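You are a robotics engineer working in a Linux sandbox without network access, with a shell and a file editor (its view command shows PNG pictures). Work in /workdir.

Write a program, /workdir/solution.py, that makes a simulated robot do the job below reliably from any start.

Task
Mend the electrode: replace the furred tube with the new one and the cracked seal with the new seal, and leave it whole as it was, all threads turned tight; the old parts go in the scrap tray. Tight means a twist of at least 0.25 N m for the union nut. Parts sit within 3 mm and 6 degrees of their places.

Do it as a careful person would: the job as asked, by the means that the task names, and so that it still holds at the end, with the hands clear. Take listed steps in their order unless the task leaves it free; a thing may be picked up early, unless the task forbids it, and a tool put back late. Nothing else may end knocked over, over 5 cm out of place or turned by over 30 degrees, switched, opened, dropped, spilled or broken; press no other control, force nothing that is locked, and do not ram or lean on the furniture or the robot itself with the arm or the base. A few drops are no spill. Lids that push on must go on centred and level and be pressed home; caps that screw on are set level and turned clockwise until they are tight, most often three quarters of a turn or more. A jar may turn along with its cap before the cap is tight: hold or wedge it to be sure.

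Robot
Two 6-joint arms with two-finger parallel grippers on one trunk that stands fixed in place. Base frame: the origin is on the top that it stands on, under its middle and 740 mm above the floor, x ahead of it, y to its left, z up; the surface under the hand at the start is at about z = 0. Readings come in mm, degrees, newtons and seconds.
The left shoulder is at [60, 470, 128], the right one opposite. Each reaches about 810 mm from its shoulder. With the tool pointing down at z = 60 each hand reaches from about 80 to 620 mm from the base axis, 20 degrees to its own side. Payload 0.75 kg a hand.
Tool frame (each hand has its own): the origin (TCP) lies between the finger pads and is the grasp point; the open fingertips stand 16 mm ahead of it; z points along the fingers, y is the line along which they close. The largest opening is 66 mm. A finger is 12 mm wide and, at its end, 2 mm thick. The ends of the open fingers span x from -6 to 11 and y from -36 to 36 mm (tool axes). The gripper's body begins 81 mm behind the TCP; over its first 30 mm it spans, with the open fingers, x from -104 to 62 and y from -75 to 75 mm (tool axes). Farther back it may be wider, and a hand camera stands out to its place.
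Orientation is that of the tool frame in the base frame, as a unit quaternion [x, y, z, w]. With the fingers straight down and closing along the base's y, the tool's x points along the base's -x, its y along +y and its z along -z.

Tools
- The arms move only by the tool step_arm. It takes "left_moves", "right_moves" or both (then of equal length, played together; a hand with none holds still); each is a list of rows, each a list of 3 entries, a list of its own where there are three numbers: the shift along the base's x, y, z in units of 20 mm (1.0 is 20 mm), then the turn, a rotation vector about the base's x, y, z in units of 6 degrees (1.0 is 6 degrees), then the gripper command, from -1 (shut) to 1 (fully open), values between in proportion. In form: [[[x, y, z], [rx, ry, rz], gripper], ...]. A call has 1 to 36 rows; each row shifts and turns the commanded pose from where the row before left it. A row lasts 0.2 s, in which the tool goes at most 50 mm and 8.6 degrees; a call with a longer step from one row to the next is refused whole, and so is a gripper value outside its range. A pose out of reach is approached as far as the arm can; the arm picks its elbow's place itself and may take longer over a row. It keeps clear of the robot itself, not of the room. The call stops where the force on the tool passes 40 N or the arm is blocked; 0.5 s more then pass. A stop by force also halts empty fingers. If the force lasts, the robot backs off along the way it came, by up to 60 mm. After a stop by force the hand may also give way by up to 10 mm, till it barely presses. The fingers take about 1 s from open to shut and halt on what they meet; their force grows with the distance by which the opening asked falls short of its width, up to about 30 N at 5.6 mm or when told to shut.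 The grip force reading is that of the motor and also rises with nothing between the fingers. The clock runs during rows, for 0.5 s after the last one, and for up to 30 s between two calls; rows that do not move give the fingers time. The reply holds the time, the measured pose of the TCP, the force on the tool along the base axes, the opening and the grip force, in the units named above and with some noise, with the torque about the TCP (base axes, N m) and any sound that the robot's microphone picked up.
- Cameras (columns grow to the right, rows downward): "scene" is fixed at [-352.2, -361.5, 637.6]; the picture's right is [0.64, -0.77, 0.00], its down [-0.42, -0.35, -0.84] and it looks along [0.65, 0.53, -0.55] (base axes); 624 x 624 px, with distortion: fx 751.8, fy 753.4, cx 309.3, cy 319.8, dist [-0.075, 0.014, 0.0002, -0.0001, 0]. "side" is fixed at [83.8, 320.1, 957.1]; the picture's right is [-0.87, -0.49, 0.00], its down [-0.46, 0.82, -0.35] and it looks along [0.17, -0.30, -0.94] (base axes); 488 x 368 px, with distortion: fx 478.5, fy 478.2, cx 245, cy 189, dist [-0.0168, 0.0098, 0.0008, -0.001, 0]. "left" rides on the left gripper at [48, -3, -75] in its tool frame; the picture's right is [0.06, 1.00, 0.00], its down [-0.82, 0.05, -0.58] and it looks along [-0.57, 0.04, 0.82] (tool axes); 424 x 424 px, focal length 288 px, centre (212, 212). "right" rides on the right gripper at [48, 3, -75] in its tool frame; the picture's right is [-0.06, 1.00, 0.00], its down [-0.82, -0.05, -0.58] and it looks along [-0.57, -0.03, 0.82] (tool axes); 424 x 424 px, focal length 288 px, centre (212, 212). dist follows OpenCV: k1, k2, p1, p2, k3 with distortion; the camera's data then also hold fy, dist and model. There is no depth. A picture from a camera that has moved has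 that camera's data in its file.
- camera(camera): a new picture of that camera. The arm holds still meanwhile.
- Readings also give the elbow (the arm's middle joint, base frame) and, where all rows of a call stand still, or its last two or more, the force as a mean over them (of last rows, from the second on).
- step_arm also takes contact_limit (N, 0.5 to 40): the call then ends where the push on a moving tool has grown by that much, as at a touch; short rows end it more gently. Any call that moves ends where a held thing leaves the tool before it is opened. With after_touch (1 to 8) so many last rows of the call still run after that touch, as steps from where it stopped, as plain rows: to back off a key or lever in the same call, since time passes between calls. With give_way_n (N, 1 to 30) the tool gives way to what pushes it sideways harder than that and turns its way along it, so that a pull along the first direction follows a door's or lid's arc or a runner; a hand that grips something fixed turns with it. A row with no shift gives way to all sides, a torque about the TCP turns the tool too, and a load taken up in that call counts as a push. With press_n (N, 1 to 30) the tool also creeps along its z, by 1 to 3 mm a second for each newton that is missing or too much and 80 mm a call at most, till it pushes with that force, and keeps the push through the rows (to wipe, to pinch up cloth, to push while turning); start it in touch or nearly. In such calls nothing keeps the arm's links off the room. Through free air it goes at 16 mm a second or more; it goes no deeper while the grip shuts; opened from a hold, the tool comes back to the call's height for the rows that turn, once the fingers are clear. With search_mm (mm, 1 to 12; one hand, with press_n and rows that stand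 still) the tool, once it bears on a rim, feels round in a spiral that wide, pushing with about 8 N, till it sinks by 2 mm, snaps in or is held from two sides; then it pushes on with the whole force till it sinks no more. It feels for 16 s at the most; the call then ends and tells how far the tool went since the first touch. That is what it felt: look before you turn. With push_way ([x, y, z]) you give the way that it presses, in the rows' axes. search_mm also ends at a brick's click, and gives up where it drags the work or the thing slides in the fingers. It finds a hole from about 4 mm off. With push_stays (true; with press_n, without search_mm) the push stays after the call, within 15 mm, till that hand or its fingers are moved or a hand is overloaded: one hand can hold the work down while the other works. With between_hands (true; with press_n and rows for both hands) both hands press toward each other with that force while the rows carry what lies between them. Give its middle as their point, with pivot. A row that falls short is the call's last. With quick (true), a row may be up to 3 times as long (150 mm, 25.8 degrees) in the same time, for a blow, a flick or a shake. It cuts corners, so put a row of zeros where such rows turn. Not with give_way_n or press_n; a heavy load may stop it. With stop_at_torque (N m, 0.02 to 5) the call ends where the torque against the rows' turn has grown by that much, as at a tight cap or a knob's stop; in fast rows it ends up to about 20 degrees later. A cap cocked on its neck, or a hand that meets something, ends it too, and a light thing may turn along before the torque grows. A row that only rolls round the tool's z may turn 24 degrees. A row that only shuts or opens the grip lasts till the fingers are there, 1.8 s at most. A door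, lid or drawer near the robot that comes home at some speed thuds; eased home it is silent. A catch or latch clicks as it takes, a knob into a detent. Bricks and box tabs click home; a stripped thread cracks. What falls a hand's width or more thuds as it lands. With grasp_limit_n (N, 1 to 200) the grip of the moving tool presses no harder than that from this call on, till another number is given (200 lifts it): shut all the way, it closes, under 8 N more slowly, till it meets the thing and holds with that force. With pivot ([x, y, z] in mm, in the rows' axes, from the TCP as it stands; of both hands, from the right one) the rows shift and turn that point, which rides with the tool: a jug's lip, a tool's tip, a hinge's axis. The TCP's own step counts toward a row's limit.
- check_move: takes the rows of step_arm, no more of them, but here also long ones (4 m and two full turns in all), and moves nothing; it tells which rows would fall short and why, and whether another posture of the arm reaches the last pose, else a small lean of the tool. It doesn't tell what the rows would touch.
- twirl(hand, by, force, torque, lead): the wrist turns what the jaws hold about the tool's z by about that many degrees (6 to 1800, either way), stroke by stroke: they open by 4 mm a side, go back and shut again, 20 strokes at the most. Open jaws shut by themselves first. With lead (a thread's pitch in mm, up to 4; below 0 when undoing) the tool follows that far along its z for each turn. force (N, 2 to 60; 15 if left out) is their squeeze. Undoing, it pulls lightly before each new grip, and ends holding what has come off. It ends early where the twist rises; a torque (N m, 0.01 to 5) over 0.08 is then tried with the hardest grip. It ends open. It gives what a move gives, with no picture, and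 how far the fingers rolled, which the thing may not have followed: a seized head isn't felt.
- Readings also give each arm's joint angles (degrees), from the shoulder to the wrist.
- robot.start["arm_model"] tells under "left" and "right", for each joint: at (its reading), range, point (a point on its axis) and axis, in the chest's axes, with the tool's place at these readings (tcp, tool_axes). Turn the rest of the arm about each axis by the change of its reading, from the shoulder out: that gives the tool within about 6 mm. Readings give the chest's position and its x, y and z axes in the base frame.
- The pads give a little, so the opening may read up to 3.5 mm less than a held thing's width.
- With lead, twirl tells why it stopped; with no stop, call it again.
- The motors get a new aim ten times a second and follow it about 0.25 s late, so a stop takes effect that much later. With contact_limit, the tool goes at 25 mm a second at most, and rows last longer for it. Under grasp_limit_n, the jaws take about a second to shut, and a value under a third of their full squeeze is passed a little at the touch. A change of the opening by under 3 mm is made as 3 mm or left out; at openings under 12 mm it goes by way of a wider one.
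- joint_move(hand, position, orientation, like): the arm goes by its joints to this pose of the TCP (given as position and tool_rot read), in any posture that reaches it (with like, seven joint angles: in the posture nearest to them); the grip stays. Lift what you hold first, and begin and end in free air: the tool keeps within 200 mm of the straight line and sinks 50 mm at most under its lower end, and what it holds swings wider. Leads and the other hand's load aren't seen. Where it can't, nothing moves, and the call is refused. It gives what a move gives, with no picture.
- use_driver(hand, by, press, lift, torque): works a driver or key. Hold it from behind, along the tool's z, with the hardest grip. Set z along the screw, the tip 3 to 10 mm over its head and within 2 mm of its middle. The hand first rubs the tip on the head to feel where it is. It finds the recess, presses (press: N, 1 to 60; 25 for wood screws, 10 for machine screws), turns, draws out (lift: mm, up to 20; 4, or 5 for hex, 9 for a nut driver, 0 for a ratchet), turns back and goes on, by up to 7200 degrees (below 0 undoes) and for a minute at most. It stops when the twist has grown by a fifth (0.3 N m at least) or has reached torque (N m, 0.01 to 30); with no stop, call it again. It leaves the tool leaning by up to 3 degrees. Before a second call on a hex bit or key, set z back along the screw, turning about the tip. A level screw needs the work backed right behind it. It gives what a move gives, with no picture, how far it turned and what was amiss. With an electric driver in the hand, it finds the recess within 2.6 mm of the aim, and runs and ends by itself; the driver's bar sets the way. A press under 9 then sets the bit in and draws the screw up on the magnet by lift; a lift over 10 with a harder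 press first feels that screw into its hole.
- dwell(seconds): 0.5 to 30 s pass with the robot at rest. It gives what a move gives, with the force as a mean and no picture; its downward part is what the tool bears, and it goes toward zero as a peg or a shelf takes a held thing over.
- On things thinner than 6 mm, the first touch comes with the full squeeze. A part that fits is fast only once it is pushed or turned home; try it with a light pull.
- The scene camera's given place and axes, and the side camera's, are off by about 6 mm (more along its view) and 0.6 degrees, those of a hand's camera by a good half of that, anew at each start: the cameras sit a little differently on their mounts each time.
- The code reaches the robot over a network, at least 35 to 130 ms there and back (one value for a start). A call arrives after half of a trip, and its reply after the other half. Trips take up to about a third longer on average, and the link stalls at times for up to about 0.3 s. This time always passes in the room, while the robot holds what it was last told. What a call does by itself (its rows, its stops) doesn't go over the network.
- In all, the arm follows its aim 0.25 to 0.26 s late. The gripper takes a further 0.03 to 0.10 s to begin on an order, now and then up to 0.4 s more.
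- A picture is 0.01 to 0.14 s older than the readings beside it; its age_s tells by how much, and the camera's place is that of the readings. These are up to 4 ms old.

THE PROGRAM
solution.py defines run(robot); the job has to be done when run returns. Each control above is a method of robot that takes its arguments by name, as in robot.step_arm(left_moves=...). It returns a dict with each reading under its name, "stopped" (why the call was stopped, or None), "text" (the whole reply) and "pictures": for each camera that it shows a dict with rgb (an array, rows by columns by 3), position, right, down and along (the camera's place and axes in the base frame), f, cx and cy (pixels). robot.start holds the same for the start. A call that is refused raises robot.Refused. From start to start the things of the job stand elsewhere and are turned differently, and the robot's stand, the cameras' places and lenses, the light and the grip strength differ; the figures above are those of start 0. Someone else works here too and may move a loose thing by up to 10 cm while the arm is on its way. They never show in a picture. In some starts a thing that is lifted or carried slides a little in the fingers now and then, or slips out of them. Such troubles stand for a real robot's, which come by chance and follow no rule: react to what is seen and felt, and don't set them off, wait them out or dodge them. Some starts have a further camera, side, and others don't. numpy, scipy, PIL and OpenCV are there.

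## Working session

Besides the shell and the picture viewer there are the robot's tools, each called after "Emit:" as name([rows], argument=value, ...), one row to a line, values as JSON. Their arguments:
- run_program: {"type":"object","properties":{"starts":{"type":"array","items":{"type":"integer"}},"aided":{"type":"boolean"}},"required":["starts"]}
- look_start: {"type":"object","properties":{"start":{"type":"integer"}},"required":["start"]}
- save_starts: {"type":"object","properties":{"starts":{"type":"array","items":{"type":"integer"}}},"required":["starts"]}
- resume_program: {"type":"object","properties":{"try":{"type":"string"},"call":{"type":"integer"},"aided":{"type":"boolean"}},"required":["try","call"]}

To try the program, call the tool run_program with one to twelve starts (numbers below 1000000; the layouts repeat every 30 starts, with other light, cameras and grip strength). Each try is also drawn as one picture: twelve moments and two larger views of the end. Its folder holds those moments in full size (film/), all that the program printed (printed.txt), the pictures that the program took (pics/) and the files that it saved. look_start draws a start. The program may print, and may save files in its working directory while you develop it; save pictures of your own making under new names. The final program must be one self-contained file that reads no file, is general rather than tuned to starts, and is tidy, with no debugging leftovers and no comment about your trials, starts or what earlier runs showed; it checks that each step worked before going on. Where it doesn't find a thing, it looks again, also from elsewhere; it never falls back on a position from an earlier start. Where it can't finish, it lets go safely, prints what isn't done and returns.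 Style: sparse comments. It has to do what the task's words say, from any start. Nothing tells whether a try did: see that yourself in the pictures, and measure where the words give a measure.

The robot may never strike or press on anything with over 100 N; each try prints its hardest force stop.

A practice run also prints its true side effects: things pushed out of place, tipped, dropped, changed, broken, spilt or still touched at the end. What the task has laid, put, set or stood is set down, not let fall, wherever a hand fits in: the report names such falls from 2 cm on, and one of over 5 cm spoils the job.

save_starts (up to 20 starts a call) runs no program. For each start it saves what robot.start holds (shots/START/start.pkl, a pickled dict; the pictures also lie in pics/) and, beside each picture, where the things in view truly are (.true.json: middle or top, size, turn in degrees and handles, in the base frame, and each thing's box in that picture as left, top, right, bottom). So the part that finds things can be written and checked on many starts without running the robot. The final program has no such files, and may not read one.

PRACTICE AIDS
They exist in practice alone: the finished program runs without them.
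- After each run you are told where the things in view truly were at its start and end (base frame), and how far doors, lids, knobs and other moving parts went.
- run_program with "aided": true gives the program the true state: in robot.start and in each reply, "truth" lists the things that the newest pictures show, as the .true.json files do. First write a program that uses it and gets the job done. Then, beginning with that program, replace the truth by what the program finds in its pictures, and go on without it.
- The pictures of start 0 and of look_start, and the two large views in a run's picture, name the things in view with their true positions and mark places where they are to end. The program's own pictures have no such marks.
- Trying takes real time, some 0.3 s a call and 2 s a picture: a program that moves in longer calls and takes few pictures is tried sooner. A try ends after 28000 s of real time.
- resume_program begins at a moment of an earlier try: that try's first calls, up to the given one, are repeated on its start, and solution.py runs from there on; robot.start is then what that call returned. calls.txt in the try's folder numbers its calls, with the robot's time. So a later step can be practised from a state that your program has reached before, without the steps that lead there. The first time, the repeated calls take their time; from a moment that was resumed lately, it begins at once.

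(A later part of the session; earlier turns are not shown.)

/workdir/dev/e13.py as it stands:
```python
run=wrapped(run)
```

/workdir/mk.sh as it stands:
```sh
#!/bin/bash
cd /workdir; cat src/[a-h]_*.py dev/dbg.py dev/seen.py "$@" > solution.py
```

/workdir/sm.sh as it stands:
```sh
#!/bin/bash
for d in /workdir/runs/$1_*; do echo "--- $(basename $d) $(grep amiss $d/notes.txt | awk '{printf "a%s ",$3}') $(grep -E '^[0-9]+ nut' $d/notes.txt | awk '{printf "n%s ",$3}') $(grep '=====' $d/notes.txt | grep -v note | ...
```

```bash
cd /workdir && cat src/a_geom.py src/b_solid.py src/c_view.py src/d_model.py
```

```text
"""Mends a spot-welding electrode: swaps its cooling tube and its seal, and closes it again."""
import contextlib
import copy
import itertools

import cv2
import numpy as np
from scipy.spatial.transform import Rotation as Rot


class Trouble(Exception):
    """A step did not work."""


# ---------------------------------------------------------------- poses (mm, degrees)

UP = np.array([0.0, 0.0, 1.0])


def pose(p=(0, 0, 0), rv=(0, 0, 0)):
    T = np.eye(4)
    T[:3, :3] = Rot.from_rotvec(np.array(rv, float), degrees=True).as_matrix()
    T[:3, 3] = p
    return T


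def inv(T):
    M = np.eye(4)
    M[:3, :3] = T[:3, :3].T
    M[:3, 3] = -T[:3, :3].T @ T[:3, 3]
    return M


def apply(T, P):
    return np.asarray(P, float) @ T[:3, :3].T + T[:3, 3]


def rotvec(T):
    return Rot.from_matrix(T[:3, :3]).as_rotvec(degrees=True)


def unit(v):
    return v / (np.linalg.norm(v, axis=-1, keepdims=True) + 1e-12)


def norm(v):
    return float(np.linalg.norm(v))


def gap(A, B):
    """Shift and turn that lead from pose A to pose B."""
    return np.r_[B[:3, 3] - A[:3, 3], rotvec(B @ inv(A))]


def moved(T, step):
    M = pose(rv=step[3:]) @ T
    M[:3, 3] = T[:3, 3] + step[:3]
    return M


def raised(T, dz):
    return pose((0, 0, dz)) @ T


def tool_pose(p, heading, tilt=0.0):
    """Fingers down, leaning by tilt toward the heading, which is also the way the camera looks."""
    return pose(p, (0, 0, heading)) @ pose(rv=(0, 180 - tilt, 0))


def standing(foot, heading, axis=UP):
    """The pose of a round thing with its foot here and its z along the axis."""
    turn = np.cross(UP, axis)
    return pose(foot, unit(turn) * np.degrees(np.arctan2(norm(turn), axis[2]))) @ pose(rv=(0, 0, heading))


def toward(heading):
    return np.array([np.cos(np.radians(heading)), np.sin(np.radians(heading)), 0])


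def bearing(v):
    return float(np.degrees(np.arctan2(v[1], v[0])))


def wrap(angle):
    return (angle + 180) % 360 - 180


def lean(T):
    return float(np.degrees(np.arccos(np.clip(T[2, 2], -1, 1))))


# ---------------------------------------------------------------- solids

# Colours of upward faces, and how bright the sides are beside them.
TABLE, BLUE, BLACK, SCREW = (58, 88, 95, 1), (61, 89, 116, 0.68), (45, 52, 57, 0.62), (26, 29, 34, 0.9)
COPPER, BRASS, GOLD = (85, 62, 50, 1), (110, 85, 35, 1), (150, 125, 50, 1)
IVORY, WHITE, GREEN = (135, 135, 122, 0.94), (150, 152, 150, 1), (65, 160, 92, 1)
RED, AZURE, ORANGE = (150, 55, 50, 1), (55, 95, 160, 1), (140, 110, 95, 0.75)
PINK, BORE, RUBBER, UNKNOWN = (140, 105, 85, 1), (50, 25, 15, 1), (45, 48, 48, 0.8), (0, 0, 0, 0)


class Solid:
    """A box (half sizes a, b), a tube (radii a, b) or a ball (radius a); edges tells whether to look for its outline."""

    def __init__(self, kind, T, a, b, h, colour, edges=True):
        self.kind, self.T, self.a, self.b, self.h, self.colour, self.edges = kind, T, a, b, h, colour, edges

    def hit(self, rays):
        """Distance along each ray from the origin, and the shade of the face met."""
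        o, d = -self.T[:3, 3] @ self.T[:3, :3], rays @ self.T[:3, :3]
        d = np.where(np.abs(d) < 1e-9, 1e-9, d)
        if self.kind == 'ball':
            mid = -d @ o
            q = mid * mid - o @ o + self.a ** 2
            return np.where((q > 0) & (mid > 0), mid - np.sqrt(np.abs(q)), np.inf), np.ones(len(d))

        def span(r):
            flat = (d[:, :2] ** 2).sum(1)
            mid = -(d[:, :2] @ o[:2]) / flat
            q = mid * mid - (o[:2] @ o[:2] - r * r) / flat
            half = np.where(q > 0, np.sqrt(np.abs(q)), -1e6)
            return mid - half, mid + half

        z0, z1 = np.sort([-o[2] / d[:, 2], (self.h - o[2]) / d[:, 2]], axis=0)
        if self.kind == 'box':
            half = np.array([self.a, self.b])
            near, far = np.sort([(-half - o[:2]) / d[:, :2], (half - o[:2]) / d[:, :2]], axis=0)
            s0, s1 = near.max(1), far.min(1)
        else:
            s0, s1 = span(self.a)
        t, shade = np.maximum(z0, s0), np.where(z0 > s0, 1.0, self.colour[3])
        if self.kind == 'tube' and self.b:
            i0, i1 = span(self.b)
            hole = (t > i0) & (t < i1)
            t, shade = np.where(hole, i1, t), np.where(hole & (self.colour != GREEN), 0.35, shade)
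        return np.where((t < np.minimum(z1, s1)) & (t > 0), t, np.inf), shade

    def beside(self, P):
        """How far the points lie outside the solid's ground plan, and their heights over its foot."""
        p = apply(inv(self.T), P)
        if self.kind == 'box':
            return np.linalg.norm(np.maximum(np.abs(p[:, :2]) - (self.a, self.b), 0), axis=1), p[:, 2]
        return np.maximum(np.hypot(p[:, 0], p[:, 1]) - self.a, 0), p[:, 2]

    def distance(self, P):
        across, z = self.beside(P)
        return float(np.hypot(across, np.maximum(np.abs(z - self.h / 2) - self.h / 2, 0)).min())

    def outline(self, step):
        """Points on the edges and on the silhouette seen from the origin, with their tangents."""
        o = -self.T[:3, 3] @ self.T[:3, :3]
        a, b, h = self.a, self.b, self.h
        points, tangents = [], []

        def line(p, q):
            p, q = np.array(p, float), np.array(q, float)
            n = max(int(round(norm(q - p), 1) / step), 1)
            points.append(p + np.outer((np.arange(n) + 0.5) / n, q - p))
            tangents.append(np.tile(unit(q - p), (n, 1)))

        def circle(centre, r, u=(1, 0, 0), v=(0, 1, 0)):
            n = max(int(2 * np.pi * round(r, 1) / step), 10)
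            w = np.arange(n)[:, None] * 2 * np.pi / n
            points.append(centre + r * (np.cos(w) * u + np.sin(w) * v))
            tangents.append(np.cos(w) * v - np.sin(w) * u)

        if self.kind == 'box':
            corners = [(a, b), (-a, b), (-a, -b), (a, -b)]
            for p, q in zip(corners, corners[1:] + corners[:1]):
                line((*p, 0), (*q, 0))
                line((*p, h), (*q, h))
                line((*p, 0), (*p, h))
        elif self.kind == 'ball':
            k, u = a * a / (o @ o), unit(np.cross(o, [0.1, 0.9, 0.3]))
            circle(o * k, a * np.sqrt(abs(1 - k)), u, np.cross(unit(o), u))
        else:
            for r, z in itertools.product((a, b) if b else (a,), (0, h)):
                circle(UP * z, r)
            far = norm(o[:2])
            for side in (1, -1) if far > a else ():
                w = np.arctan2(o[1], o[0]) + side * np.arccos(a / far)
                line((a * np.cos(w), a * np.sin(w), 0), (a * np.cos(w), a * np.sin(w), h))
        return apply(self.T, np.vstack(points)), np.vstack(tangents) @ self.T[:3, :3].T


def box(x, y, sx, sy, z0, z1, colour, edges=True):
    return Solid('box', pose((x, y, z0)), sx / 2, sy / 2, z1 - z0, colour, edges)


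def tube(outer, bore, z0, z1, colour, x=0, y=0, edges=True):
    return Solid('tube', pose((x, y, z0)), outer / 2, bore / 2, z1 - z0, colour, edges)


def placed(solids, T):
    return [Solid(s.kind, T @ s.T, s.a, s.b, s.h, s.colour, s.edges) for s in solids]


def hiding(solids, T, margin=1.0):
    return [Solid(s.kind, T @ s.T, s.a + margin, s.b + margin if s.kind == 'box' else 0, s.h, UNKNOWN, False)
            for s in solids]


def headway(solids, P):
    """How far the points can sink before one meets the table or a low solid."""
    ways = [P[:, 2]]
    for solid in solids:
        across, z = solid.beside(P)
        ways.append((z - solid.h)[(across == 0) & (solid.T[2, 3] + solid.h < 20)])
    return float(np.concatenate(ways).min())


def cast(solids, rays):
    depth, which = np.full(len(rays), np.inf), np.full(len(rays), -1)
    colour = np.tile(np.array(TABLE[:3], float), (len(rays), 1))
    for i, solid in enumerate(solids):
        t, shade = solid.hit(rays)
        near = t < depth
        depth[near], which[near], colour[near] = t[near], i, np.outer(shade[near], solid.colour[:3])
    return depth, colour, which


# ---------------------------------------------------------------- fitting solids to a picture

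# Hue counts for more than brightness, which shading changes.
HUE = 2.2 * np.eye(3) - 1.2 / 3
# Weights on the logarithms of red, green and blue that set a colour off from the table.
TINTS = {BLUE: (0, -3, 3), RED: (1, -0.5, -0.5), BLACK: (0.3, -0.9, -0.7)}


class View:
    def __init__(self, picture):
        rgb = np.ascontiguousarray(picture['rgb'])
        self.K = np.array([[picture['f'], 0, picture['cx'] - 0.5],
                           [0, picture.get('fy', picture['f']), picture['cy'] - 0.5], [0, 0, 1]])
        if 'dist' in picture:
            rgb = cv2.undistort(rgb, self.K, np.array(picture['dist'], float))
        self.rgb = rgb
        self.img = cv2.GaussianBlur(rgb.astype(np.float32), (0, 0), 0.6)
        axes = np.array([picture['right'], picture['down'], picture['along']]).T
        self.T = pose(picture['position'], Rot.from_matrix(axes).as_rotvec(degrees=True))
        self.blind = np.zeros(rgb.shape[:2], bool)

    def greenness(self):
        red, green, blue = cv2.split(self.img)
        return np.maximum(green - np.maximum(red, blue), -10) / 50

    def showing(self, solids):
        """The view in which these solids stand out best: for green ones, all else takes the table's colour."""
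        if solids[0].colour != GREEN:
            return self
        view = copy.copy(self)
        view.img = (self.greenness()[..., None] * np.subtract(GREEN, TABLE)[:3] + TABLE[:3]).astype(np.float32)
        return view

    def pixels(self, P):
        q = P @ self.K.T
        return q[..., :2] / np.maximum(q[..., 2:], 1e-3)

    def rays(self, uv):
        return unit(np.c_[uv, np.ones(len(uv))] @ np.linalg.inv(self.K).T)

    def normals(self, P, tangents):
        return unit(self.pixels(P + 0.1 * tangents) - self.pixels(P))[:, ::-1] * [1, -1]

    def shows(self, P):
        uv = self.pixels(P)
        ok = (P[:, 2] > 10) & (uv > 3).all(1) & (uv < np.array(self.blind.shape[::-1]) - 4).all(1)
        ok[ok] = ~self.blind[uv[ok, 1].astype(int), uv[ok, 0].astype(int)]
        return ok

    def sample(self, uv):
        uv = uv.astype(np.float32)
        return cv2.remap(self.img, uv[..., 0], uv[..., 1], cv2.INTER_LINEAR, borderMode=cv2.BORDER_REPLICATE)

    def edges(self, solids, others=(), step=2.5):
        """Visible edge points of solids in the camera's frame, their image normals and expected contrast."""
        parts = [s.outline(step) for s in solids if s.edges]
        P, tangents = np.vstack([p for p, _ in parts]), np.vstack([t for _, t in parts])
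        keep = self.shows(P)
        P, uv, n = P[keep], self.pixels(P[keep]), self.normals(P[keep], tangents[keep])
        everything = list(solids) + list(others)
        across = np.vstack([uv + k * n for k in (-1.6, -0.3, 0.3, 1.6, 0)])
        depth, colour, which = cast(everything, self.rays(across))
        depth, which = depth.reshape(5, -1), which.reshape(5, -1)
        tone = np.log(colour.reshape(5, -1, 3) + 15) @ HUE
        change = tone[2] - tone[1]
        size = np.linalg.norm(change, axis=1)
        ok = (depth[4] > np.linalg.norm(P, axis=1) - 1.5) & (size > 0.15)
        ok &= np.linalg.norm(tone[3] - tone[0] - change, axis=1) < 0.75 * size
        ok &= np.array([s.colour != UNKNOWN for s in everything] + [True])[which].all(0)
        return P[ok], n[ok], unit(change[ok])

    def response(self, uv, n, change, reach):
        s = np.arange(-reach - 1, reach + 1.01, 0.5)
        profile = self.sample(uv[:, None] + s[None, :, None] * n[:, None])
        level = cv2.blur(profile, (9, 1))[:, 2:-2] + 15
        rise = ((profile[:, 4:] - profile[:, :-4]) / level) @ HUE
        along = np.einsum('nsc,nc->ns', rise, change)
        slope = np.einsum('nsc,nc->ns', profile[:, 3:-1] - profile[:, 1:-3], change @ HUE / level.mean(1))
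        return s[2:-2], along * np.clip(along / (np.linalg.norm(rise, axis=2) + 1e-6), 0, 1), slope

    def match(self, uv, n, change, reach):
        """For each edge point, the way along its normal to the picture's edge, and a weight."""
        s, strength, slope = self.response(uv, n, change, reach)
        peak = np.zeros_like(strength)
        top = (slope[:, 1:-1] >= slope[:, :-2]) & (slope[:, 1:-1] > slope[:, 2:])
        peak[:, 1:-1] = top * np.tanh(strength[:, 1:-1] / 0.35) * np.exp(-0.5 * (s[1:-1] / reach) ** 2)
        i, k = np.arange(len(uv)), np.clip(peak.argmax(1), 1, len(s) - 2)
        a, b, c = slope[i, k - 1], slope[i, k], slope[i, k + 1]
        shift = s[k] + 0.25 * np.clip((c - a) / np.maximum(2 * b - a - c, 1e-6), -1, 1)
        return shift, (peak[i, k] > 0.1) * np.clip(strength[i, k] / 0.2, 0, 1)

    def slide(self, P, n, change, reach):
        """Turn about the camera that best lays the edge points on the picture's edges."""
        uv = self.pixels(P)
        s, strength, _ = self.response(uv, n, change, int(reach * 1.5) + 10)
        strength = cv2.dilate(np.tanh(np.maximum(strength, 0) / 0.3), np.ones((1, 5)))
        strength -= cv2.blur(strength, (31, 1))
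        grid = np.arange(-reach, reach + 1, 2.0)
        shifts = np.stack(np.meshgrid(grid, grid), -1).reshape(-1, 2)
        index = np.clip(np.rint((shifts @ n.T - s[0]) * 2).astype(int), 0, len(s) - 1)
        best = shifts[strength[np.arange(len(uv)), index].mean(1).argmax()]
        return pose(rv=np.degrees(np.cross(*self.rays(uv.mean(0) + np.array([[0, 0], best])))))

    def fit(self, T, edges_at, sigma, frame=None, reach=0):
        """Refines the pose T (camera frame) of a thing whose edges are edges_at(T).

        sigma tells how far it may shift and turn along the axes of frame (the camera's if left out).
        Returns the pose, the share of edge points that lie on edges of the picture, and their number.
        """
        first, frame = T, np.eye(4) if frame is None else frame
        stiffness = np.diag(np.array(sigma, float) ** -2)
        for r in (reach, reach // 2) if reach > 8 else ():
            P, n, change = edges_at(T)
            if len(P) >= 10:
                T = self.slide(P, n, change, r) @ T
        for r in (7, 5, 4, 3, 2.5, 2):
            P, n, change = edges_at(T)
            if len(P) < 10:
                return first, 0.0, 0
            shift, weight = self.match(self.pixels(P), n, change, r)
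            goal, local = self.pixels(P) + shift[:, None] * n, apply(inv(T), P)
            for _ in range(3):
                P = apply(T, local)
                uv = self.pixels(P)
                error = ((goal - uv) * n).sum(1)
                g = np.c_[n * self.K[0, 0], -((uv - self.K[:2, 2]) * n).sum(1)] / P[:, 2:] @ frame[:3, :3]
                J = np.c_[g, np.radians(np.cross(apply(inv(frame), P), g))]
                w = weight / (1 + (error / (0.2 * r)) ** 2)
                off = gap(np.eye(4), inv(frame) @ T @ inv(first) @ frame)
                x = np.linalg.solve(J.T @ (J * w[:, None]) + stiffness, J.T @ (w * error) - stiffness @ off)
                T = frame @ pose(x[:3], x[3:]) @ inv(frame) @ T
        good = np.minimum(1.5 * weight, 1) * (np.abs(error) < 1)
        return T, float(good.mean()), float(good.sum())

    def fit_solids(self, T, solids, others, sigma, frame=None, reach=0, step=2.5):
        return self.fit(T, lambda X: self.edges(placed(solids, X), others, step), sigma, frame, reach)

    def tones(self, colour, places):
        """How much of this colour the picture shows at these places; nan where it does not see them."""
        P = apply(inv(self.T), places)
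        tone = np.log(self.sample(self.pixels(P)) + 15) @ TINTS[colour]
        return np.where(self.shows(P.reshape(-1, 3)).reshape(tone.shape), tone, np.nan).astype(np.float32)

    def footprints(self, slab, middle, radius, count=3):
        """The likeliest poses, within radius of middle, of a box that stands on the table."""
        cell, half = 3.0, (slab.a, slab.b)
        n = int((radius + max(half)) / cell)
        x, y = np.meshgrid(*[np.arange(-n, n + 1, dtype=np.float32) * cell] * 2)
        maps = [self.tones(slab.colour, np.dstack([x + middle[0], y + middle[1], 0 * x + z])) for z in (0, slab.h)]
        peaks = []
        for yaw in range(0, 180, 4):
            frame, turn = pose((*middle[:2], 0), (0, 0, yaw)), cv2.getRotationMatrix2D((n, n), yaw, 1)
            foot, top = (cv2.warpAffine(m, turn, m.shape, borderValue=np.nan) for m in maps)
            eye, score = apply(inv(frame), self.T[:3, 3]), 0
            for k, side in itertools.product((0, 1), (-1, 1)):
                tone = np.where(side * (eye[k] - (x, y)[k]) > 0, foot, top)
                edge = np.roll(tone, side, 1 - k) - np.roll(tone, -side, 1 - k)
                edge = np.tanh(np.maximum(np.nan_to_num(edge), 0) / 0.3)
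                edge = cv2.blur(edge, (1, int(1.8 * half[1] / cell)) if k == 0 else (int(1.8 * half[0] / cell), 1))
                score = score + np.sqrt(np.abs(np.roll(edge, -side * round(half[k] / cell), 1 - k)))
            score *= np.hypot(x, y) < radius
            for _ in range(count):
                i, j = np.unravel_index(score.argmax(), score.shape)
                peaks.append((score[i, j], frame @ pose((x[i, j], y[i, j], 0))))
                score[max(i - 5, 0):i + 6, max(j - 5, 0):j + 6] = 0
        best = []
        for _, T in sorted(peaks, key=lambda p: -p[0]):
            if len(best) < count and all(norm(T[:3, 3] - B[:3, 3]) > 15 for B in best):
                best.append(T)
        return best

    def on_level(self, T, z):
        """The upright pose at height z (base frame) that looks like the pose T (camera frame)."""
        W, eye = self.T @ T, self.T[:3, 3]
        return pose(eye + (W[:3, 3] - eye) * (z - eye[2]) / (W[2, 3] - eye[2]), (0, 0, bearing(W[:3, 0])))

    def search(self, solids, middle, radius, others=()):
        """How well the solids, of which the first is a box on the table, fit at best, and where."""
        best = -1.0, None
        for place, flip in itertools.product(self.footprints(solids[0], middle, radius), (0, 180)):
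            T = inv(self.T) @ place @ pose(rv=(0, 0, flip)) @ inv(solids[0].T)
            T, share, count = self.fit_solids(T, solids, others, (8, 8, 4, 1, 1, 6), frame=T)
            best = max(best, (share * count / (count + 15), self.on_level(T, 0)), key=lambda b: b[0])
        return best


# ---------------------------------------------------------------- the things of the job

def holder_solids():
    solids = [box(0, 0, 68, 96, 0, 25.6, BLUE), box(0, 0, 40, 40, 0, 29.5, ORANGE),
              tube(39.5, 0, 29.5, 72, COPPER), tube(36.2, 20.5, 72, 82, PINK), tube(24.5, 20.5, 82, 85, PINK),
              tube(20.8, 0, 72, 80, BORE, edges=False)]
    solids += [tube(9.5, 0, 25.6, 30.2, SCREW, x, y) for x in (24, -24) for y in (38, -38)]
    for turn, colour in ((-90, AZURE), (90, RED)):
        nipple = [tube(9.7, 0, 34, 40.5, colour), tube(10, 0, 19, 34, UNKNOWN, edges=False)]
        solids += placed(nipple, pose((0, 0, 48.4), (turn, 0, 0)))
    return solids


def plate_solids(middle, length, socket, rails):
    solids = [box(0, middle, 51.8, length, 0, 5.8, BLACK), tube(19.8, 10, 5.8, 25.3, BLACK, y=socket)]
    solids += [box(0, rails + y, 33.7, 6, 5.8, 14, BLACK) for y in (8, -8)]
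    return solids + [tube(6.8, 0, 5.8, 9, SCREW, -19 * k, middle + k * (length / 2 - 6.9)) for k in (1, -1)]


HOLDER = holder_solids()
STAND = plate_solids(-28, 111.8, 0, -50)
REST = plate_solids(-42, 139.8, -44, -84) + [tube(31.7, 22, 5.8, 25.3, BLACK)]
NUT = [tube(47, 0, 8, 36, UNKNOWN, edges=False), tube(46.5, 0, 36, 41, GOLD, edges=False),
       tube(44.2, 0, 42.1, 45.3, IVORY), tube(29.3, 21.4, 45.3, 69.5, IVORY)]
SHANK = [tube(20, 0, 0, 92, COPPER, edges=False), Solid('ball', pose((0, 0, 97)), 9.7, 0, 0, COPPER)]
HEAD = NUT + SHANK
OLD_TUBE = [tube(9, 0, 0, 85, UNKNOWN, edges=False)]
OLD_SEAL = [tube(35, 25, 0, 6, RUBBER)]
NEW_TUBE = [tube(8.4, 0, 0, 18, BRASS, edges=False), tube(9.1, 5.5, 18, 84, WHITE), tube(7.8, 5.5, 84, 85, WHITE)]
TRAY = [box(0, 0, 110, 150, 0, 25, RED)]
NEW_SEAL = [tube(34.7, 25.7, 0.6, 5.4, GREEN)]
```

```bash
cd /workdir && cat src/e_hand.py src/f_grasp.py; cat sm.sh; ./mk.sh dev/e13.py; python -m pyflakes solution.py
```

```text
# ---------------------------------------------------------------- an arm with its hand and camera

JOINTS = [0, 1, 3, 4, 5, 6]
OPEN = 66.0
# A fully open finger's outline as its camera sees it, and the rest of its bulk (tool frame).
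FINGER = np.array([[13.8, 47.8, -13.3], [8.4, 33.2, 16.3], [-1.6, 32.9, 15.5], [-20.2, 38.0, -36.7]])
FINGER_ROOT = np.array([[16, 53, -22], [20, 110, -30], [10, 110, -60], [-30, 38, -60], [14, 33, -40]])
# How much error (mm squared) a move of each joint is expected to leave.
JOINT_COST = np.array([0.08, 0.8, 0.25, 0.03, 0.05, 0.02])
# How far (degrees) a joint's command leads it at rest, and how much more it takes to move it.
BIAS, FRICTION = np.array([0, -0.8, -0.5, 0, -0.1, 0]), np.array([0.25, 1.0, 0.5, 0.18, 0.3, 0.15])
BODY = np.array(list(itertools.product(np.linspace(-104, 70, 12), np.linspace(-75, 75, 11), (-81, -110))))


class Hand:
    """Poses given to and taken from a hand are true ones: its readings, corrected by what its camera saw."""

    def __init__(self, link, name):
        self.link, self.name = link, name
        start = link.last
        model, chest = start['arm_model'][name], np.array(start['chest position'])
        self.zero = np.array(model['at'])[JOINTS]
        self.range = np.array(model['range'])[JOINTS]
        self.points = np.array(model['point'])[JOINTS] + chest
        self.axes = unit(np.array(model['axis'])[JOINTS])
        self.home = pose(np.array(model['tcp']) + chest,
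                         Rot.from_matrix(np.array(model['tool_axes']).T).as_rotvec(degrees=True))
        self.shoulder = self.points[1]
        self.span = norm(self.points[2] - self.points[1]) + norm(self.points[4] - self.points[2])
        self.wrist = apply(inv(self.home), self.points[4])
        self.command, self.command_known = self.reading(), False
        self.grip = OPEN
        self.bias, self.friction, self.way = BIAS, FRICTION, np.zeros(6)
        self.error = np.zeros(6)
        self.mount = inv(self.reading()) @ View(start['pictures'][name]).T

    def read(self, key):
        return self.link.last[f'{self.name}_{key}']

    def reading(self):
        return pose(self.read('position'), Rot.from_quat(self.read('tool_rot')).as_rotvec(degrees=True))

    def pose(self):
        return moved(self.reading(), self.error)

    def width(self):
        return self.read('grip_width')

    def forward(self, q):
        T, axes, points = np.eye(4), [], []
        for axis, point, angle in zip(self.axes, self.points, q - self.zero):
            axes.append(T[:3, :3] @ axis)
            points.append(apply(T, point))
            turn = pose(rv=axis * angle)
            turn[:3, 3] = point - turn[:3, :3] @ point
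            T = T @ turn
        T = T @ self.home
        return T, np.vstack([np.radians(np.cross(axes, T[:3, 3] - np.array(points))).T, np.array(axes).T])

    def joints(self, T, q=None):
        q = np.array(self.read('joint angles'))[JOINTS] if q is None else q
        for _ in range(25):
            now, J = self.forward(q)
            step = gap(now, T)
            if np.abs(step).max() < 0.005:
                break
            q = q + np.clip(np.linalg.solve(J.T @ J + 1e-4 * np.eye(6), J.T @ step), -15, 15)
        return q

    def spare_reach(self, T):
        return self.span - norm(apply(T, self.wrist) - self.shoulder)

    def ease(self, T):
        """How far the arm is from being stretched out or folded up."""
        return min(self.spare_reach(T), 420 - self.spare_reach(T))

    def within_reach(self, T):
        """The pose, leant outward as far as it takes to reach it."""
        axis = np.cross(toward(self.outward(T[:3, 3])), UP)
        for more in range(45):
            leant = moved(T, np.r_[0, 0, 0, axis * more])
            if self.spare_reach(leant) > 16:
                return leant
        raise Trouble('a place is out of reach')

    def bulk(self, T, opening):
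        """Points on the fingers and the body, for the tool at T."""
        fingers = [(x, side * (opening / 2 + y), z) for side in (-1, 1) for z in (16, 8, 0, -15, -35, -60)
                   for x in np.linspace(-2 + 0.35 * (z - 16), 9 - 0.15 * (z - 16), 6) for y in (0, 2 - 0.45 * (z - 16))]
        return apply(T, np.vstack([fingers, BODY]))

    def outward(self, p):
        return bearing(np.asarray(p)[:2] - self.shoulder[:2])

    def send(self, aims, still=0, **options):
        """Plays the commanded poses as rows; tells whether a limit that was asked for ended the call."""
        rows, grip = [], float(np.clip(2 * self.grip / OPEN - 1, -1, 1))
        for aim in aims:
            step = gap(self.command, aim)
            parts = int(max(norm(step[:3]) / 45, norm(step[3:]) / 8.2)) + 1
            rows += [[(step[:3] / parts / 20).tolist(), (step[3:] / parts / 6).tolist(), grip]] * parts
            self.command = aim
        return self.play(rows + [[[0, 0, 0], [0, 0, 0], grip]] * still, **options)

    def twist(self):
        return self.read('joint angles')[6]

    def roll(self, twist, rate=22.0, **options):
        """Turns the last joint alone to this angle, which grows anticlockwise as seen from above."""
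        angle = self.twist() - twist
        n, grip = int(abs(angle) / rate) + 1, float(np.clip(2 * self.grip / OPEN - 1, -1, 1))
        row = [[0, 0, 0], (self.command[:3, 2] * angle / n / 6).tolist(), grip]
        self.command = self.command @ pose(rv=(0, 0, angle))
        return self.play([row] * n, **options)

    def jump(self, goal):
        """A move by the joints in free air; after it the commanded pose is known exactly."""
        q = self.joints(self.within_reach(moved(goal, -self.error)))
        aim = self.aim(q, 0)
        reply = self.link.call('joint_move', hand=self.name, position=aim[:3, 3].tolist(),
                               orientation=Rot.from_matrix(aim[:3, :3]).as_quat().tolist(), like=np.insert(q, 2, 0).tolist())
        self.command, self.command_known = (self.reading(), False) if reply['stopped'] else (aim, True)
        if reply['stopped']:
            raise Trouble(reply['stopped'])

    def play(self, rows, **options):
        for i in range(0, len(rows), 36):
            reply = self.link.call('step_arm', **{f'{self.name}_moves': rows[i:i + 36]}, **options)
            stopped, short = reply['stopped'], 'out of reach' in reply['text']
            if stopped or short or 'press_n' in options:
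                left = norm(gap(self.reading(), self.command)[:3])
                self.command, self.command_known = self.reading(), False
                asked = {'stop_at_torque', 'search_mm'} & set(options)
                if stopped and ('limit at' in stopped or 'left the tool' in stopped or not asked):
                    raise Trouble(stopped)
                if short and left > 20:
                    raise Trouble('a place is out of reach')
                return bool(stopped)
        return False

    def aim(self, q, way):
        """The command that brings the joints to q when they get there moving the given ways."""
        return self.forward(q + self.bias + self.friction * way)[0]

    def glide(self, *goals, speed=22.0, **options):
        """Straight lines through the goals, at speed mm a row."""
        now = self.reading()
        q, aims = self.joints(now), []
        for goal in goals:
            step = gap(now, self.within_reach(moved(goal, -self.error)))
            n = int(max(norm(step[:3]) / speed, norm(step[3:]) / 6.5)) + 1
            for k in range(1, n + 1):
                last, q = q, self.joints(moved(now, step * k / n), q)
                self.way = np.tanh((q - last) * n / 0.3)
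                aims.append(self.aim(q, self.way))
            now = moved(now, step)
        return self.send(aims, **options)

    def miss(self, goal, point):
        """Where a point of the tool, and the tool's attitude, fall short of the goal."""
        return gap(self.pose() @ pose(point), goal @ pose(point))

    def settle(self, goal, point=(0, 0, 0), across=0.6, height=1.5, tries=10):
        """Small moves in free air, against the joints' friction, until the tool's point is at the goal."""
        scale = np.array([1, 1, across / height, 0.7, 0.7, 0.25])
        for _ in range(tries):
            miss = self.miss(goal, point)
            if norm(miss[:2]) < across and abs(miss[2]) < height and norm(miss[3:5]) < 1.2:
                return True
            q = self.joints(self.reading())
            T, J = self.forward(q)
            J[:3] += np.radians(np.cross(J[3:].T, T[:3, :3] @ np.array(point, float))).T
            step = self.fewest_joints(J * scale[:, None], miss * scale)
            way = np.sign(step)
            self.send([self.aim(q + step, way)])
            short = np.clip(q + step - self.joints(self.reading()), -0.6, 0.6) * np.abs(way)
            turned = way * self.way < 0
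            self.friction = np.clip(self.friction + 0.15 * short * way * turned, 0.4 * FRICTION, 2 * FRICTION)
            self.bias = np.clip(self.bias + short * np.where(turned, 0.3, 0.5), BIAS - 1.2 * FRICTION, BIAS + FRICTION)
            self.way = np.where(way != 0, way, self.way)
        return False

    @staticmethod
    def fewest_joints(J, miss):
        best, least = np.zeros(6), np.inf
        for used in map(np.array, itertools.product((False, True), repeat=6)):
            if used.any():
                step = np.zeros(6)
                step[used] = np.linalg.solve(J[:, used].T @ J[:, used] + 0.01 * np.eye(used.sum()), J[:, used].T @ miss)
                cost = norm(miss - J @ step) ** 2 + JOINT_COST[used].sum()
                if cost < least:
                    best, least = step, cost
        return best

    def relax(self):
        """Takes the wind-up out of the arm, so that it stays where it is."""
        self.send([self.aim(self.joints(self.reading()), 0)])

    def set_grip(self, width, force=200):
        self.grip = width
        self.send([], still=3, grasp_limit_n=force)

    def look(self):
        view = View(self.link.call('camera', camera=self.name)['pictures'][self.name])
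        view.reading, view.given = self.reading(), view.T
        view.T = self.pose() @ self.mount
        blind = np.zeros(view.blind.shape, np.uint8)
        for side in (-1, 1):
            bulk = apply(inv(self.mount), self.finger(np.vstack([FINGER, FINGER_ROOT]), side))
            cv2.fillConvexPoly(blind, cv2.convexHull(view.pixels(bulk).astype(np.int32)), 1)
        view.blind = cv2.dilate(blind, np.ones((9, 9))) > 0
        return view

    def finger(self, points, side):
        return (points + [0, (self.width() - OPEN) / 2, 0]) * [1, side, 1]

    def calibrate(self):
        """Finds the camera's true place on the hand from the outline of the open fingers."""
        view = self.look()
        given = inv(view.given) @ view.reading
        view.blind[:] = False
        points, tangents = [], []
        for side, (i, n) in itertools.product((-1, 1), ((0, 16), (1, 8), (2, 22))):
            a, b = self.finger(FINGER[i:i + 2], side)
            points.append(a + np.linspace(0.1, 0.9, n)[:, None] * (b - a))
            tangents.append(np.tile(unit(b - a) * -side, (n, 1)))
        points, tangents = np.vstack(points), np.vstack(tangents)

        def edges_at(T):
            P, D = apply(T, points), tangents @ T[:3, :3].T
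            keep = view.shows(P)
            return P[keep], view.normals(P[keep], D[keep]), np.tile(unit(np.ones(3)), (keep.sum(), 1))

        fits = [view.fit(pose((0, 0, along)) @ given, edges_at, (4, 4, 6, 0.25, 0.25, 0.25), reach=24)
                for along in (0, -4, 4, -8, 8, -12, 12)]
        T, share, _ = max(fits, key=lambda f: round(f[1], 1))
        if share > 0.6:
            self.mount = inv(T)
        return share > 0.6

    def correct(self, view, T):
        """Takes T as the true pose of the camera that took the picture."""
        view.T = T
        self.error = gap(view.reading, T @ inv(self.mount))


class Link:
    def __init__(self, robot):
        self.robot, self.last, self.sounds = robot, robot.start, []

    def call(self, name, **arguments):
        try:
            reply = getattr(self.robot, name)(**arguments)
        except self.robot.Refused as refusal:
            raise Trouble(f'{name} was refused: {refusal}')
        if 'left_position' in reply:
            self.last = reply
        self.sounds += [line for line in reply['text'].splitlines() if line.startswith('heard')]
        return reply

    def heard(self, sound):
        """Whether the sound came since it was last asked for."""
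        before, self.sounds = self.sounds, [line for line in self.sounds if sound not in line]
        return len(before) > len(self.sounds)


# ---------------------------------------------------------------- places and grasps

class Site:
    """A fixture, and the loose things that are known to sit on it."""

    def __init__(self, name, solids):
        self.name, self.fixed, self.loose = name, solids, {}
        self.T, self.errors = None, {}

    def model(self, without=None):
        return self.fixed + [s for part, group in self.loose.items() if part is not without for s in group]

    def solids(self):
        return placed(self.model(), self.T)

    def put(self, part, z, y=0, play=0):
        T = pose((0, y, z))
        self.loose[part] = hiding(part.solids, T, play) if play else placed(part.solids, T)

    def at(self, z, y=0):
        return apply(self.T, (0, y, z))

    def middle(self):
        return apply(self.T, self.fixed[0].T[:3, 3])


class Part:
    """A round thing that is gripped at this height over its foot, give or take the margin, at this depth along the fingers."""

    def __init__(self, name, solids, width, force, height, depth, margin):
        self.name, self.solids, self.width, self.force = name, solids, width, force
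        self.height, self.pad, self.margin = height, np.array([3.4, 0, depth]), margin


class Grasp:
    """G is the part's pose in the tool's frame."""

    def __init__(self, hand, part, tilt):
        self.hand, self.part, self.tilt = hand, part, tilt
        self.G = inv(tool_pose((0, 0, part.height), 0, tilt) @ pose(-part.pad))

    def tool(self, foot, heading=None, axis=UP):
        """The tool's pose for the part standing with its foot here."""
        return standing(foot, self.hand.outward(foot) if heading is None else heading, axis) @ inv(self.G)

    def pose(self):
        return self.hand.pose() @ self.G

    def foot(self):
        return self.pose()[:3, 3]

    def holds(self):
        return self.hand.grip == 0 and abs(self.hand.width() - self.part.width) < 3.5

    def check(self):
        if not self.holds():
            raise Trouble(f'the {self.part.name} is not in the fingers')

    def refit(self, view, others):
        """Finds how the part lies in the fingers; tells whether it was seen there."""
        C, pad, fits = inv(self.hand.mount), pose(self.part.pad), []
        view = view.showing(self.part.solids)
        for slide, swing in itertools.product((0, 3, -3, 7), (0, 5, -5, 11, -11)):
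            G = pad @ pose(rv=(0, swing, 0)) @ inv(pad) @ self.G @ pose((0, 0, -slide))
            fits.append(view.fit_solids(C @ G, self.part.solids, others, (3, 1, 3, 1.5, 5, 0.5), frame=C @ pad, step=1.2))
            if fits[-1][1] > 0.85:
                break
        T, share, _ = max(fits, key=lambda f: f[1] * (1.07 if f is fits[0] else 1))
        note('held', len(fits), share, gap(self.G, self.hand.mount @ T))
        if share > 0.45:
            G = self.hand.mount @ T
            self.G = G @ pose(rv=(0, 0, bearing(G[1, :3]) - 90))
        return share > 0.45


#!/bin/bash
for d in /workdir/runs/$1_*; do echo "--- $(basename $d) $(grep amiss $d/notes.txt | awk '{printf "a%s ",$3}') $(grep -E '^[0-9]+ nut' $d/notes.txt | awk '{printf "n%s ",$3}') $(grep '=====' $d/notes.txt | grep -v note | tail -1 | cut -d' ' -f3)"; grep -v '^ ' $d/notes.txt | grep -E "HEARD|MOVED|STOP.*(force|left the|block)|Error|lost|SEARCH|AGAIN|RETRY${2:+|$2}" | cut -c1-${3:-130} | head -12; done
python3.13: No module named pyflakes
```

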